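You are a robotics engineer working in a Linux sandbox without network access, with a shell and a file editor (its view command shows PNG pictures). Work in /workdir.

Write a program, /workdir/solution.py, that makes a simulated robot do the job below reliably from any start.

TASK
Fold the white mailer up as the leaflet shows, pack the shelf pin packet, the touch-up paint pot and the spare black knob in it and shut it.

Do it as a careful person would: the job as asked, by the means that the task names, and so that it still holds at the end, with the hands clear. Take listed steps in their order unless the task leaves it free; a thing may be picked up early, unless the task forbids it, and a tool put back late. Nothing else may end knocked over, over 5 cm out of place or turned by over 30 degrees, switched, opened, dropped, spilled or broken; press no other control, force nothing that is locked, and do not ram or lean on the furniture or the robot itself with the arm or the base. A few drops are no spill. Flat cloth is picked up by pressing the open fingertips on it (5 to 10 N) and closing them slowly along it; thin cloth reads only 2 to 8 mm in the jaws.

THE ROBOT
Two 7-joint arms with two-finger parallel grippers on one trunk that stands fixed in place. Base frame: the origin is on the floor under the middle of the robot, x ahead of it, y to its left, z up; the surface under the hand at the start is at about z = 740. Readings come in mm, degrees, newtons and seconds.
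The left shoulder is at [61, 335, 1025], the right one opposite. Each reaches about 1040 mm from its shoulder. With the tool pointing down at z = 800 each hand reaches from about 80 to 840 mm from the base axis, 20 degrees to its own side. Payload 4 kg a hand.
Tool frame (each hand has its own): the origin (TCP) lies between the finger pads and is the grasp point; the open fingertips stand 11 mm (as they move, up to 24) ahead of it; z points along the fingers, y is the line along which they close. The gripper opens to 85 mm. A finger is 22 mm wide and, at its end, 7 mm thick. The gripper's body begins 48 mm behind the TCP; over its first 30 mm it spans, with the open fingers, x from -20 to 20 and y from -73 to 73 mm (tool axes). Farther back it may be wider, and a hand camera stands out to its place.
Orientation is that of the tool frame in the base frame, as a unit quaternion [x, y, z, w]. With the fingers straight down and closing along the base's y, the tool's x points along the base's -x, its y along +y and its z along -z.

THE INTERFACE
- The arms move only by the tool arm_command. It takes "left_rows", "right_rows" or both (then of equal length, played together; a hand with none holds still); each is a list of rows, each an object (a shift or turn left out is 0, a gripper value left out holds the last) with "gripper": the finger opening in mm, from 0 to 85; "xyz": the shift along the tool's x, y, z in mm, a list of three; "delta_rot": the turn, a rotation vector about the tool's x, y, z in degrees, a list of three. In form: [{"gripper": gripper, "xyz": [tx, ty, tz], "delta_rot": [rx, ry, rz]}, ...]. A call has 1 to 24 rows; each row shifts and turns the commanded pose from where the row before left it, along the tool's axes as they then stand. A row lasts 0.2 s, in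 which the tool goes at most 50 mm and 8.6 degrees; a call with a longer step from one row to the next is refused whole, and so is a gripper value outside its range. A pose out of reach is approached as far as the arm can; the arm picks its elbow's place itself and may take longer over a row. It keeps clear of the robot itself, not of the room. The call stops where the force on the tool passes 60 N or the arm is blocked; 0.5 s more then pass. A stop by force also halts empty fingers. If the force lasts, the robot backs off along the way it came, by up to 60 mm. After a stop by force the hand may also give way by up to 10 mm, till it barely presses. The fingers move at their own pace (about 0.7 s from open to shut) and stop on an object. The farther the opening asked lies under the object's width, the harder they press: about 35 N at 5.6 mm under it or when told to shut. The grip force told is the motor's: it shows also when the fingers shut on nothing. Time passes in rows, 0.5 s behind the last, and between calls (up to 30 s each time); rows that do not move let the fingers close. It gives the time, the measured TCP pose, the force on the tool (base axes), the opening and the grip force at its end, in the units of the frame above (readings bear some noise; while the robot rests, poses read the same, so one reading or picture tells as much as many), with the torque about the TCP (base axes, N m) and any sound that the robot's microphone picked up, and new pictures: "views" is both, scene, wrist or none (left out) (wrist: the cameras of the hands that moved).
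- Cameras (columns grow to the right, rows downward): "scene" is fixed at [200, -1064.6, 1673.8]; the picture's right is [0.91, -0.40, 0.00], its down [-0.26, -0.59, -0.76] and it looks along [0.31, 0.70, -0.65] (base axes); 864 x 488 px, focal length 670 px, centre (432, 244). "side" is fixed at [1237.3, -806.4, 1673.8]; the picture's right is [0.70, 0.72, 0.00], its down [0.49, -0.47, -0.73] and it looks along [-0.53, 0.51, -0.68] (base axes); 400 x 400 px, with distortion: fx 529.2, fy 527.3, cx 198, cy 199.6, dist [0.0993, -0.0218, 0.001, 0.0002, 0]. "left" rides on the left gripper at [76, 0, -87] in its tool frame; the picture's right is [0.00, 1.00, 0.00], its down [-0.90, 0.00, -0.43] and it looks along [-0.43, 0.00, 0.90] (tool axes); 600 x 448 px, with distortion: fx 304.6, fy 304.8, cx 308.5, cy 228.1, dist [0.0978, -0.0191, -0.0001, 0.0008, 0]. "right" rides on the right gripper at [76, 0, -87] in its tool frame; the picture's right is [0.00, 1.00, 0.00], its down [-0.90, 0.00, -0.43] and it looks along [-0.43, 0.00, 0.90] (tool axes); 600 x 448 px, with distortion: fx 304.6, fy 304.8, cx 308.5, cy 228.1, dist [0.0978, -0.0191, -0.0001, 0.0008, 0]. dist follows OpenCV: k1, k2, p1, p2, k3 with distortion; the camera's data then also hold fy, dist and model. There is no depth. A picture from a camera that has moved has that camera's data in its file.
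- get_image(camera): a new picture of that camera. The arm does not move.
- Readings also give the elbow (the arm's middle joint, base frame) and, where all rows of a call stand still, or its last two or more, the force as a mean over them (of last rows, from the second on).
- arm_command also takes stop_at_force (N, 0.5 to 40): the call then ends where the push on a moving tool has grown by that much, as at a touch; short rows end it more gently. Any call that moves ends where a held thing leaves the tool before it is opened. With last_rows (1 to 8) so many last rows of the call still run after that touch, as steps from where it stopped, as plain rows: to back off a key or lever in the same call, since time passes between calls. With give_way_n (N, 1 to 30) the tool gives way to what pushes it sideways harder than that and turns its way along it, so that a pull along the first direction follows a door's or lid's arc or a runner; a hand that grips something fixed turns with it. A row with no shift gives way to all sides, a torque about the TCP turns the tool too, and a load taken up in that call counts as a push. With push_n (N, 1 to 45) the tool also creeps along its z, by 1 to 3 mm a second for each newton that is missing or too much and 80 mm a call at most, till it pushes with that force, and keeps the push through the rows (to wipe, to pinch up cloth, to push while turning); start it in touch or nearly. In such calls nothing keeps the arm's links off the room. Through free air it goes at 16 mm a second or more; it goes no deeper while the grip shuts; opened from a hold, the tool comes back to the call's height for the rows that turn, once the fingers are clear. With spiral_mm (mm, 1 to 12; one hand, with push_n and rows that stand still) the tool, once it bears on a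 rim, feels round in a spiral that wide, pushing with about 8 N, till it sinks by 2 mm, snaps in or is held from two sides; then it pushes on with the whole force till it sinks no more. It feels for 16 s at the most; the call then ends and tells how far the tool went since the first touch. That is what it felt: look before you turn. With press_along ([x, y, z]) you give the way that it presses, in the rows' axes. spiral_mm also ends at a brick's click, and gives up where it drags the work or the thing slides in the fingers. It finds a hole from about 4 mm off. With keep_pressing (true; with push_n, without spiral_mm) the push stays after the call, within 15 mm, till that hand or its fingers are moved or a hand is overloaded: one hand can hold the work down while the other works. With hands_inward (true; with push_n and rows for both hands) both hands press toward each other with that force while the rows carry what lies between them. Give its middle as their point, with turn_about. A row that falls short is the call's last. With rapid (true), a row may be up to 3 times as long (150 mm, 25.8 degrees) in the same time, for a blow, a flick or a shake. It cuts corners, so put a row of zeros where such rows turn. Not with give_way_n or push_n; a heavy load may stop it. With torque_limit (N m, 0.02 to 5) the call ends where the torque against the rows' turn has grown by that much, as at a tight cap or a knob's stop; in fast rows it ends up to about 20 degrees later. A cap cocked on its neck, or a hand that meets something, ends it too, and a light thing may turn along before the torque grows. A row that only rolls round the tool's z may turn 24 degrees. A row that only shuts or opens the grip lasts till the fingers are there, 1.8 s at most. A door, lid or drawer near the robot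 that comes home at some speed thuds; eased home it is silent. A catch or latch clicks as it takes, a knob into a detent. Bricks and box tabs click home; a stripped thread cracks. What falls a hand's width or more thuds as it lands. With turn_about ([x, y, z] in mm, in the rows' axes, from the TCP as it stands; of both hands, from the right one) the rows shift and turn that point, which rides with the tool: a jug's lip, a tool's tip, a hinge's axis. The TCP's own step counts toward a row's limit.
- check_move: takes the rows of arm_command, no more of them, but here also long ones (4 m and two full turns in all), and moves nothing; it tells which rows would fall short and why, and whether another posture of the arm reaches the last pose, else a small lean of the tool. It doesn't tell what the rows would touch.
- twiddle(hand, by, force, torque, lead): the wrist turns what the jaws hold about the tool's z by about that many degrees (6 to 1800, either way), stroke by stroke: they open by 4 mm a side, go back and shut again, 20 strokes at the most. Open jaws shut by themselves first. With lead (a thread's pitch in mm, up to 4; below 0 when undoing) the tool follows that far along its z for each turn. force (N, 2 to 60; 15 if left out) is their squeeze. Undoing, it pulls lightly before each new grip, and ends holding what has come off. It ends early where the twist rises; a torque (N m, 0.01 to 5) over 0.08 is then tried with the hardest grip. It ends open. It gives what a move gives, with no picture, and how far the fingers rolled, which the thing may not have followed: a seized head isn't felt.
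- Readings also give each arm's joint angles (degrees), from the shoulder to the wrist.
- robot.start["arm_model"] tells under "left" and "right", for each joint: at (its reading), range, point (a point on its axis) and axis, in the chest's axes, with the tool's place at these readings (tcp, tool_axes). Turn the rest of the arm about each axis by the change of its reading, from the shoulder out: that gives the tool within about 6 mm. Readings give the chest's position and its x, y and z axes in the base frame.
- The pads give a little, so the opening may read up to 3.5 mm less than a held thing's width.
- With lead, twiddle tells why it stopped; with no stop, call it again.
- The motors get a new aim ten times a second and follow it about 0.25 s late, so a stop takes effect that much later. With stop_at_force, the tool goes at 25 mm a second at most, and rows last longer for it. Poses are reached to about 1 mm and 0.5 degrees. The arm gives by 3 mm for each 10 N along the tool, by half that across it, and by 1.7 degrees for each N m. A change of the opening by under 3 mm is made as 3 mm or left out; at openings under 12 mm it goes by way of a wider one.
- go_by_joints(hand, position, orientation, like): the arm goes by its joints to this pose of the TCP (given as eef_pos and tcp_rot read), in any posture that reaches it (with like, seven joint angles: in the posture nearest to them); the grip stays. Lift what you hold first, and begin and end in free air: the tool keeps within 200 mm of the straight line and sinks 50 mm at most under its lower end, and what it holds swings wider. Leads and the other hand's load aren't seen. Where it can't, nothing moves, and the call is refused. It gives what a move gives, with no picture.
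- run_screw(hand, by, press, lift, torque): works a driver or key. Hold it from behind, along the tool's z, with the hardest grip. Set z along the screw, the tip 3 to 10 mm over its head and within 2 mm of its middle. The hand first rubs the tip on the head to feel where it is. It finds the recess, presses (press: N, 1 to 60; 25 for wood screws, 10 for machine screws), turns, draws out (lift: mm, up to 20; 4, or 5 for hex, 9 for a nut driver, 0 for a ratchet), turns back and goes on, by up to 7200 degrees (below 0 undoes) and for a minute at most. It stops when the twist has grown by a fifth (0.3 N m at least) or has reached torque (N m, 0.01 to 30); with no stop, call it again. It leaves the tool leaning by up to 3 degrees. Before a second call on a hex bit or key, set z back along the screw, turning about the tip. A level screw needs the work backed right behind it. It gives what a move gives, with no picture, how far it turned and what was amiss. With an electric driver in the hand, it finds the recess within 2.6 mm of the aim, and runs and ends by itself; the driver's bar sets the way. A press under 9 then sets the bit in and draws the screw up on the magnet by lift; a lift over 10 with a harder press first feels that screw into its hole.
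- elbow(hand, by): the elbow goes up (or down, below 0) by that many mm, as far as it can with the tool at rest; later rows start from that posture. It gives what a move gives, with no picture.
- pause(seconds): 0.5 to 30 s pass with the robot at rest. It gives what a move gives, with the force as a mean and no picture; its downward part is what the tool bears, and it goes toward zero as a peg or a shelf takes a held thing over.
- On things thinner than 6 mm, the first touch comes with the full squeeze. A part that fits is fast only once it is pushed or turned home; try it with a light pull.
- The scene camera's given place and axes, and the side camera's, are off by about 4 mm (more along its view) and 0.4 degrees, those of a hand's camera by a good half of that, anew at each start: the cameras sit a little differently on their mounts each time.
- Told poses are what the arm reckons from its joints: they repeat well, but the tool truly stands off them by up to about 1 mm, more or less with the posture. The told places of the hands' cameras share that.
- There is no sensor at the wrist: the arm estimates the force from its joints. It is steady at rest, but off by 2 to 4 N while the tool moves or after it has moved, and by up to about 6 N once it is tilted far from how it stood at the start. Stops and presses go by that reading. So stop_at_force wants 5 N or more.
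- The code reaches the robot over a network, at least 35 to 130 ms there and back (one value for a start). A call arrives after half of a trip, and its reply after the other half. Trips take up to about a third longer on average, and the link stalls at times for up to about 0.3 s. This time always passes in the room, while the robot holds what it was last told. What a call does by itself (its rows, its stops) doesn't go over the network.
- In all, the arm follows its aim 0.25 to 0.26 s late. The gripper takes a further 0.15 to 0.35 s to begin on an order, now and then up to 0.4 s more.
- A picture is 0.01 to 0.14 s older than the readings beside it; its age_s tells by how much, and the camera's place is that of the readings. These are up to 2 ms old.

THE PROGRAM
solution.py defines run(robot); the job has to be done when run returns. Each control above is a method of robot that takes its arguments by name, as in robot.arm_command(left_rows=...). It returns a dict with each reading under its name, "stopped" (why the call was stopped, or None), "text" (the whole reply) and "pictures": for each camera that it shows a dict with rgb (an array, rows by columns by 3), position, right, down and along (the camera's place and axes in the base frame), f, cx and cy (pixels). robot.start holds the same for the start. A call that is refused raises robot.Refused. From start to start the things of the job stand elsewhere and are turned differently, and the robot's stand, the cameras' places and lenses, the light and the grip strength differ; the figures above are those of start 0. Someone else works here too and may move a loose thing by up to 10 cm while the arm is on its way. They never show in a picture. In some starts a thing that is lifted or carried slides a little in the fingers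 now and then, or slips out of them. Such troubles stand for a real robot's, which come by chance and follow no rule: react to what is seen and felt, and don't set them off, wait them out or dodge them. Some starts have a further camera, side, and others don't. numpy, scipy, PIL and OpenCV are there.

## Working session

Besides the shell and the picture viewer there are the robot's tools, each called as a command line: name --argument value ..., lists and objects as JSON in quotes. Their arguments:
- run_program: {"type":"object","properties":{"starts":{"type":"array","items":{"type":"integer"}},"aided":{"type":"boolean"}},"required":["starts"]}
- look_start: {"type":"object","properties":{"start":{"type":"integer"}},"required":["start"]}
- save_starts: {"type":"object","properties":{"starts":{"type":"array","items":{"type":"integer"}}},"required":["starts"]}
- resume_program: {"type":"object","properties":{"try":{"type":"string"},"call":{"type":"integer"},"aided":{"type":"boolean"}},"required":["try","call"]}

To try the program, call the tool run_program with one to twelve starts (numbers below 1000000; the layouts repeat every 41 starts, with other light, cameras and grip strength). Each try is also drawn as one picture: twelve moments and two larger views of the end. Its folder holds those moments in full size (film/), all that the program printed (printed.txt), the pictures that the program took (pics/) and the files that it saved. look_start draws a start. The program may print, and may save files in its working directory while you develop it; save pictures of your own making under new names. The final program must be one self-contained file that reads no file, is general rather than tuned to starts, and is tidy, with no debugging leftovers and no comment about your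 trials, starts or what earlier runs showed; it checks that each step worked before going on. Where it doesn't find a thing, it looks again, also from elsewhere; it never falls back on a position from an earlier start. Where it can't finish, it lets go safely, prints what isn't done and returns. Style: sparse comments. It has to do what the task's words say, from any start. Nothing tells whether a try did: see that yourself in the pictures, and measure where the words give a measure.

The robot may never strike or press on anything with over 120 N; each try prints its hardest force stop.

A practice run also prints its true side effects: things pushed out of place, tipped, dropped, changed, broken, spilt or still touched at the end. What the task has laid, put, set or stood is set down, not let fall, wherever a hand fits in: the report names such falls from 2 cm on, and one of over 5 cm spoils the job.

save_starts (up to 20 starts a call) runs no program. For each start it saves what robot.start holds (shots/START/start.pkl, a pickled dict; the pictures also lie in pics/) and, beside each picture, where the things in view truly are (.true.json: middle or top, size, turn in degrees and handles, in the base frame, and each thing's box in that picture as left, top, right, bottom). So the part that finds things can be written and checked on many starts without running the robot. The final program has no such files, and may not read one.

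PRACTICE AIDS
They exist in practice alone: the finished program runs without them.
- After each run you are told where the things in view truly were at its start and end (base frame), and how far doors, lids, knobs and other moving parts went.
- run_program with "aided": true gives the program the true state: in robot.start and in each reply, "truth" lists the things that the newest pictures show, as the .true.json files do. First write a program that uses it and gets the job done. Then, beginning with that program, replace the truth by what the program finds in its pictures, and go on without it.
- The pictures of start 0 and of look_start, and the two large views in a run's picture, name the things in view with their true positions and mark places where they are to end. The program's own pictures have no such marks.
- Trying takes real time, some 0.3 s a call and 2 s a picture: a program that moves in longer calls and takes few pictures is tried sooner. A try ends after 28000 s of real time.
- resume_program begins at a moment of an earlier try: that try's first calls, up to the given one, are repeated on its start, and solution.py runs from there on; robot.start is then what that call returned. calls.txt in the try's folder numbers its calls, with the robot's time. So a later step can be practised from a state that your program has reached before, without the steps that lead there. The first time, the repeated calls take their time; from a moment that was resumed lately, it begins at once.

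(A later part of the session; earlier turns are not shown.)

View /workdir/tmp/m.png

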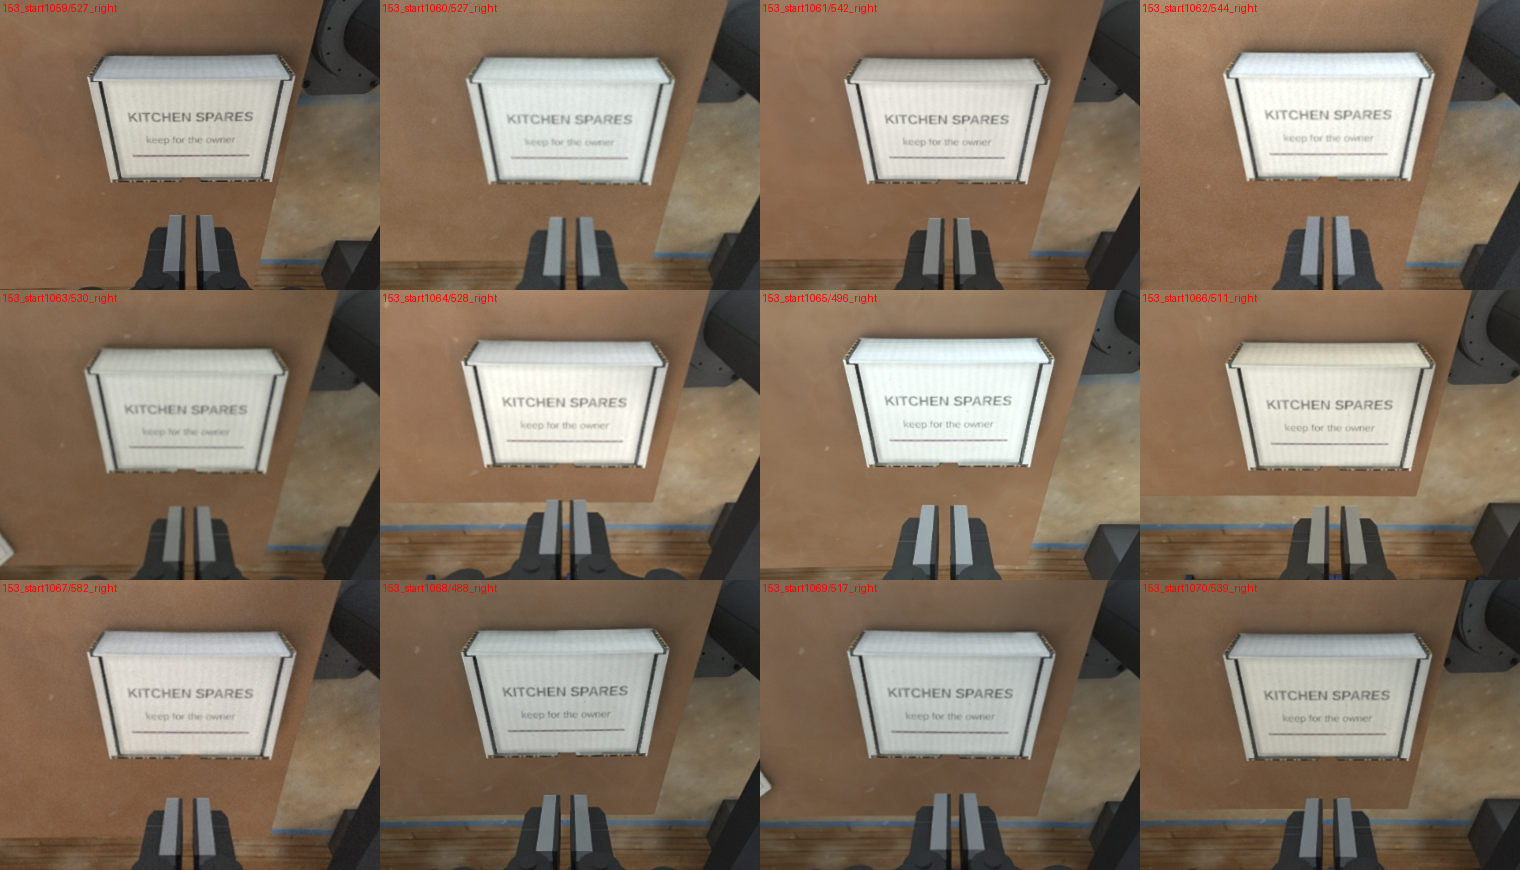

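```bash
cd /workdir && grep -n "#" solution.py | head -80; echo; grep -n -E "open\(|np\.load|imread|imwrite|pickle|truth|print\(" solution.py; python -m py_compile solution.py && echo compiled; for d in runs/153_*; do echo "== $d"; cat $d/printed.txt | tail -5; done
```

```text
231:                # Card that was only being pushed counted as held: go on, with the other hand's press restored.
297:            # The cloth's hem and checks would pass for card.
462:        # An upright outer face is lit by the table, and takes on its colour.
597:# The ways a thing can lie, the usual one first: its convex parts, its widths across and along (one if it is round),
598:# and for holding it the hand's lean, the height of the hold and its depth on the pads.
812:# Two rounds of looks over the table: the hand, where it looks, and its camera's bearing.
971:        # A panel that is pressed while it lies on the cloth takes the cloth along.
974:            # The card slips under the fingers, so they go farther than it has to.
980:            # Leaning back adds reach, but close to the robot it would straighten the wrist.
1074:        # The card would slip off the finger if let go, so the holder slides to the base in touch with it.
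1096:        # Two fingertips on the flat side wall keep the mailer from turning, clear of the lid's way.
1158:        # At the back, the hand swings round early, or its body would catch the tip of the lid's wing.
1186:        # A wing that the fingers miss may have been bent inward, and then needs more bending back.
1232:            # Card that has slid in the fingers meets the table early.
1252:            # The tabs ride up over the base, so the fingers rise with them as they close.
1258:                # The inner finger keeps the tabs over their slots and strokes them down.
1265:        # Turned across the wall, the fingertips cannot miss its inner half or get astride it.
1349:# Places in the box that the hand can reach between the lid's wings.

1669:                print(f'While trying to {what}: {trouble}')
1687:        print('The mailer is folded, packed and shut.')
1689:        print(f'Stopped: {trouble}. Not done:', ', '.join(step[0] for step in steps))
compiled
== runs/153_start1059
The mailer is folded, packed and shut.
== runs/153_start1060
The mailer is folded, packed and shut.
== runs/153_start1061
While trying to pack the paint pot: the paint pot is not between the fingers
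The mailer is folded, packed and shut.
== runs/153_start1062
The mailer is folded, packed and shut.
== runs/153_start1063
The mailer is folded, packed and shut.
== runs/153_start1064
The mailer is folded, packed and shut.
== runs/153_start1065
The mailer is folded, packed and shut.
== runs/153_start1066
The mailer is folded, packed and shut.
== runs/153_start1067
While trying to pack the shelf pin packet: stopped in row 17 (left hand): the held thing left the tool; the commanded pose is now the measured one
The mailer is folded, packed and shut.
== runs/153_start1068
The mailer is folded, packed and shut.
== runs/153_start1069
The mailer is folded, packed and shut.
== runs/153_start1070
The mailer is folded, packed and shut.
```

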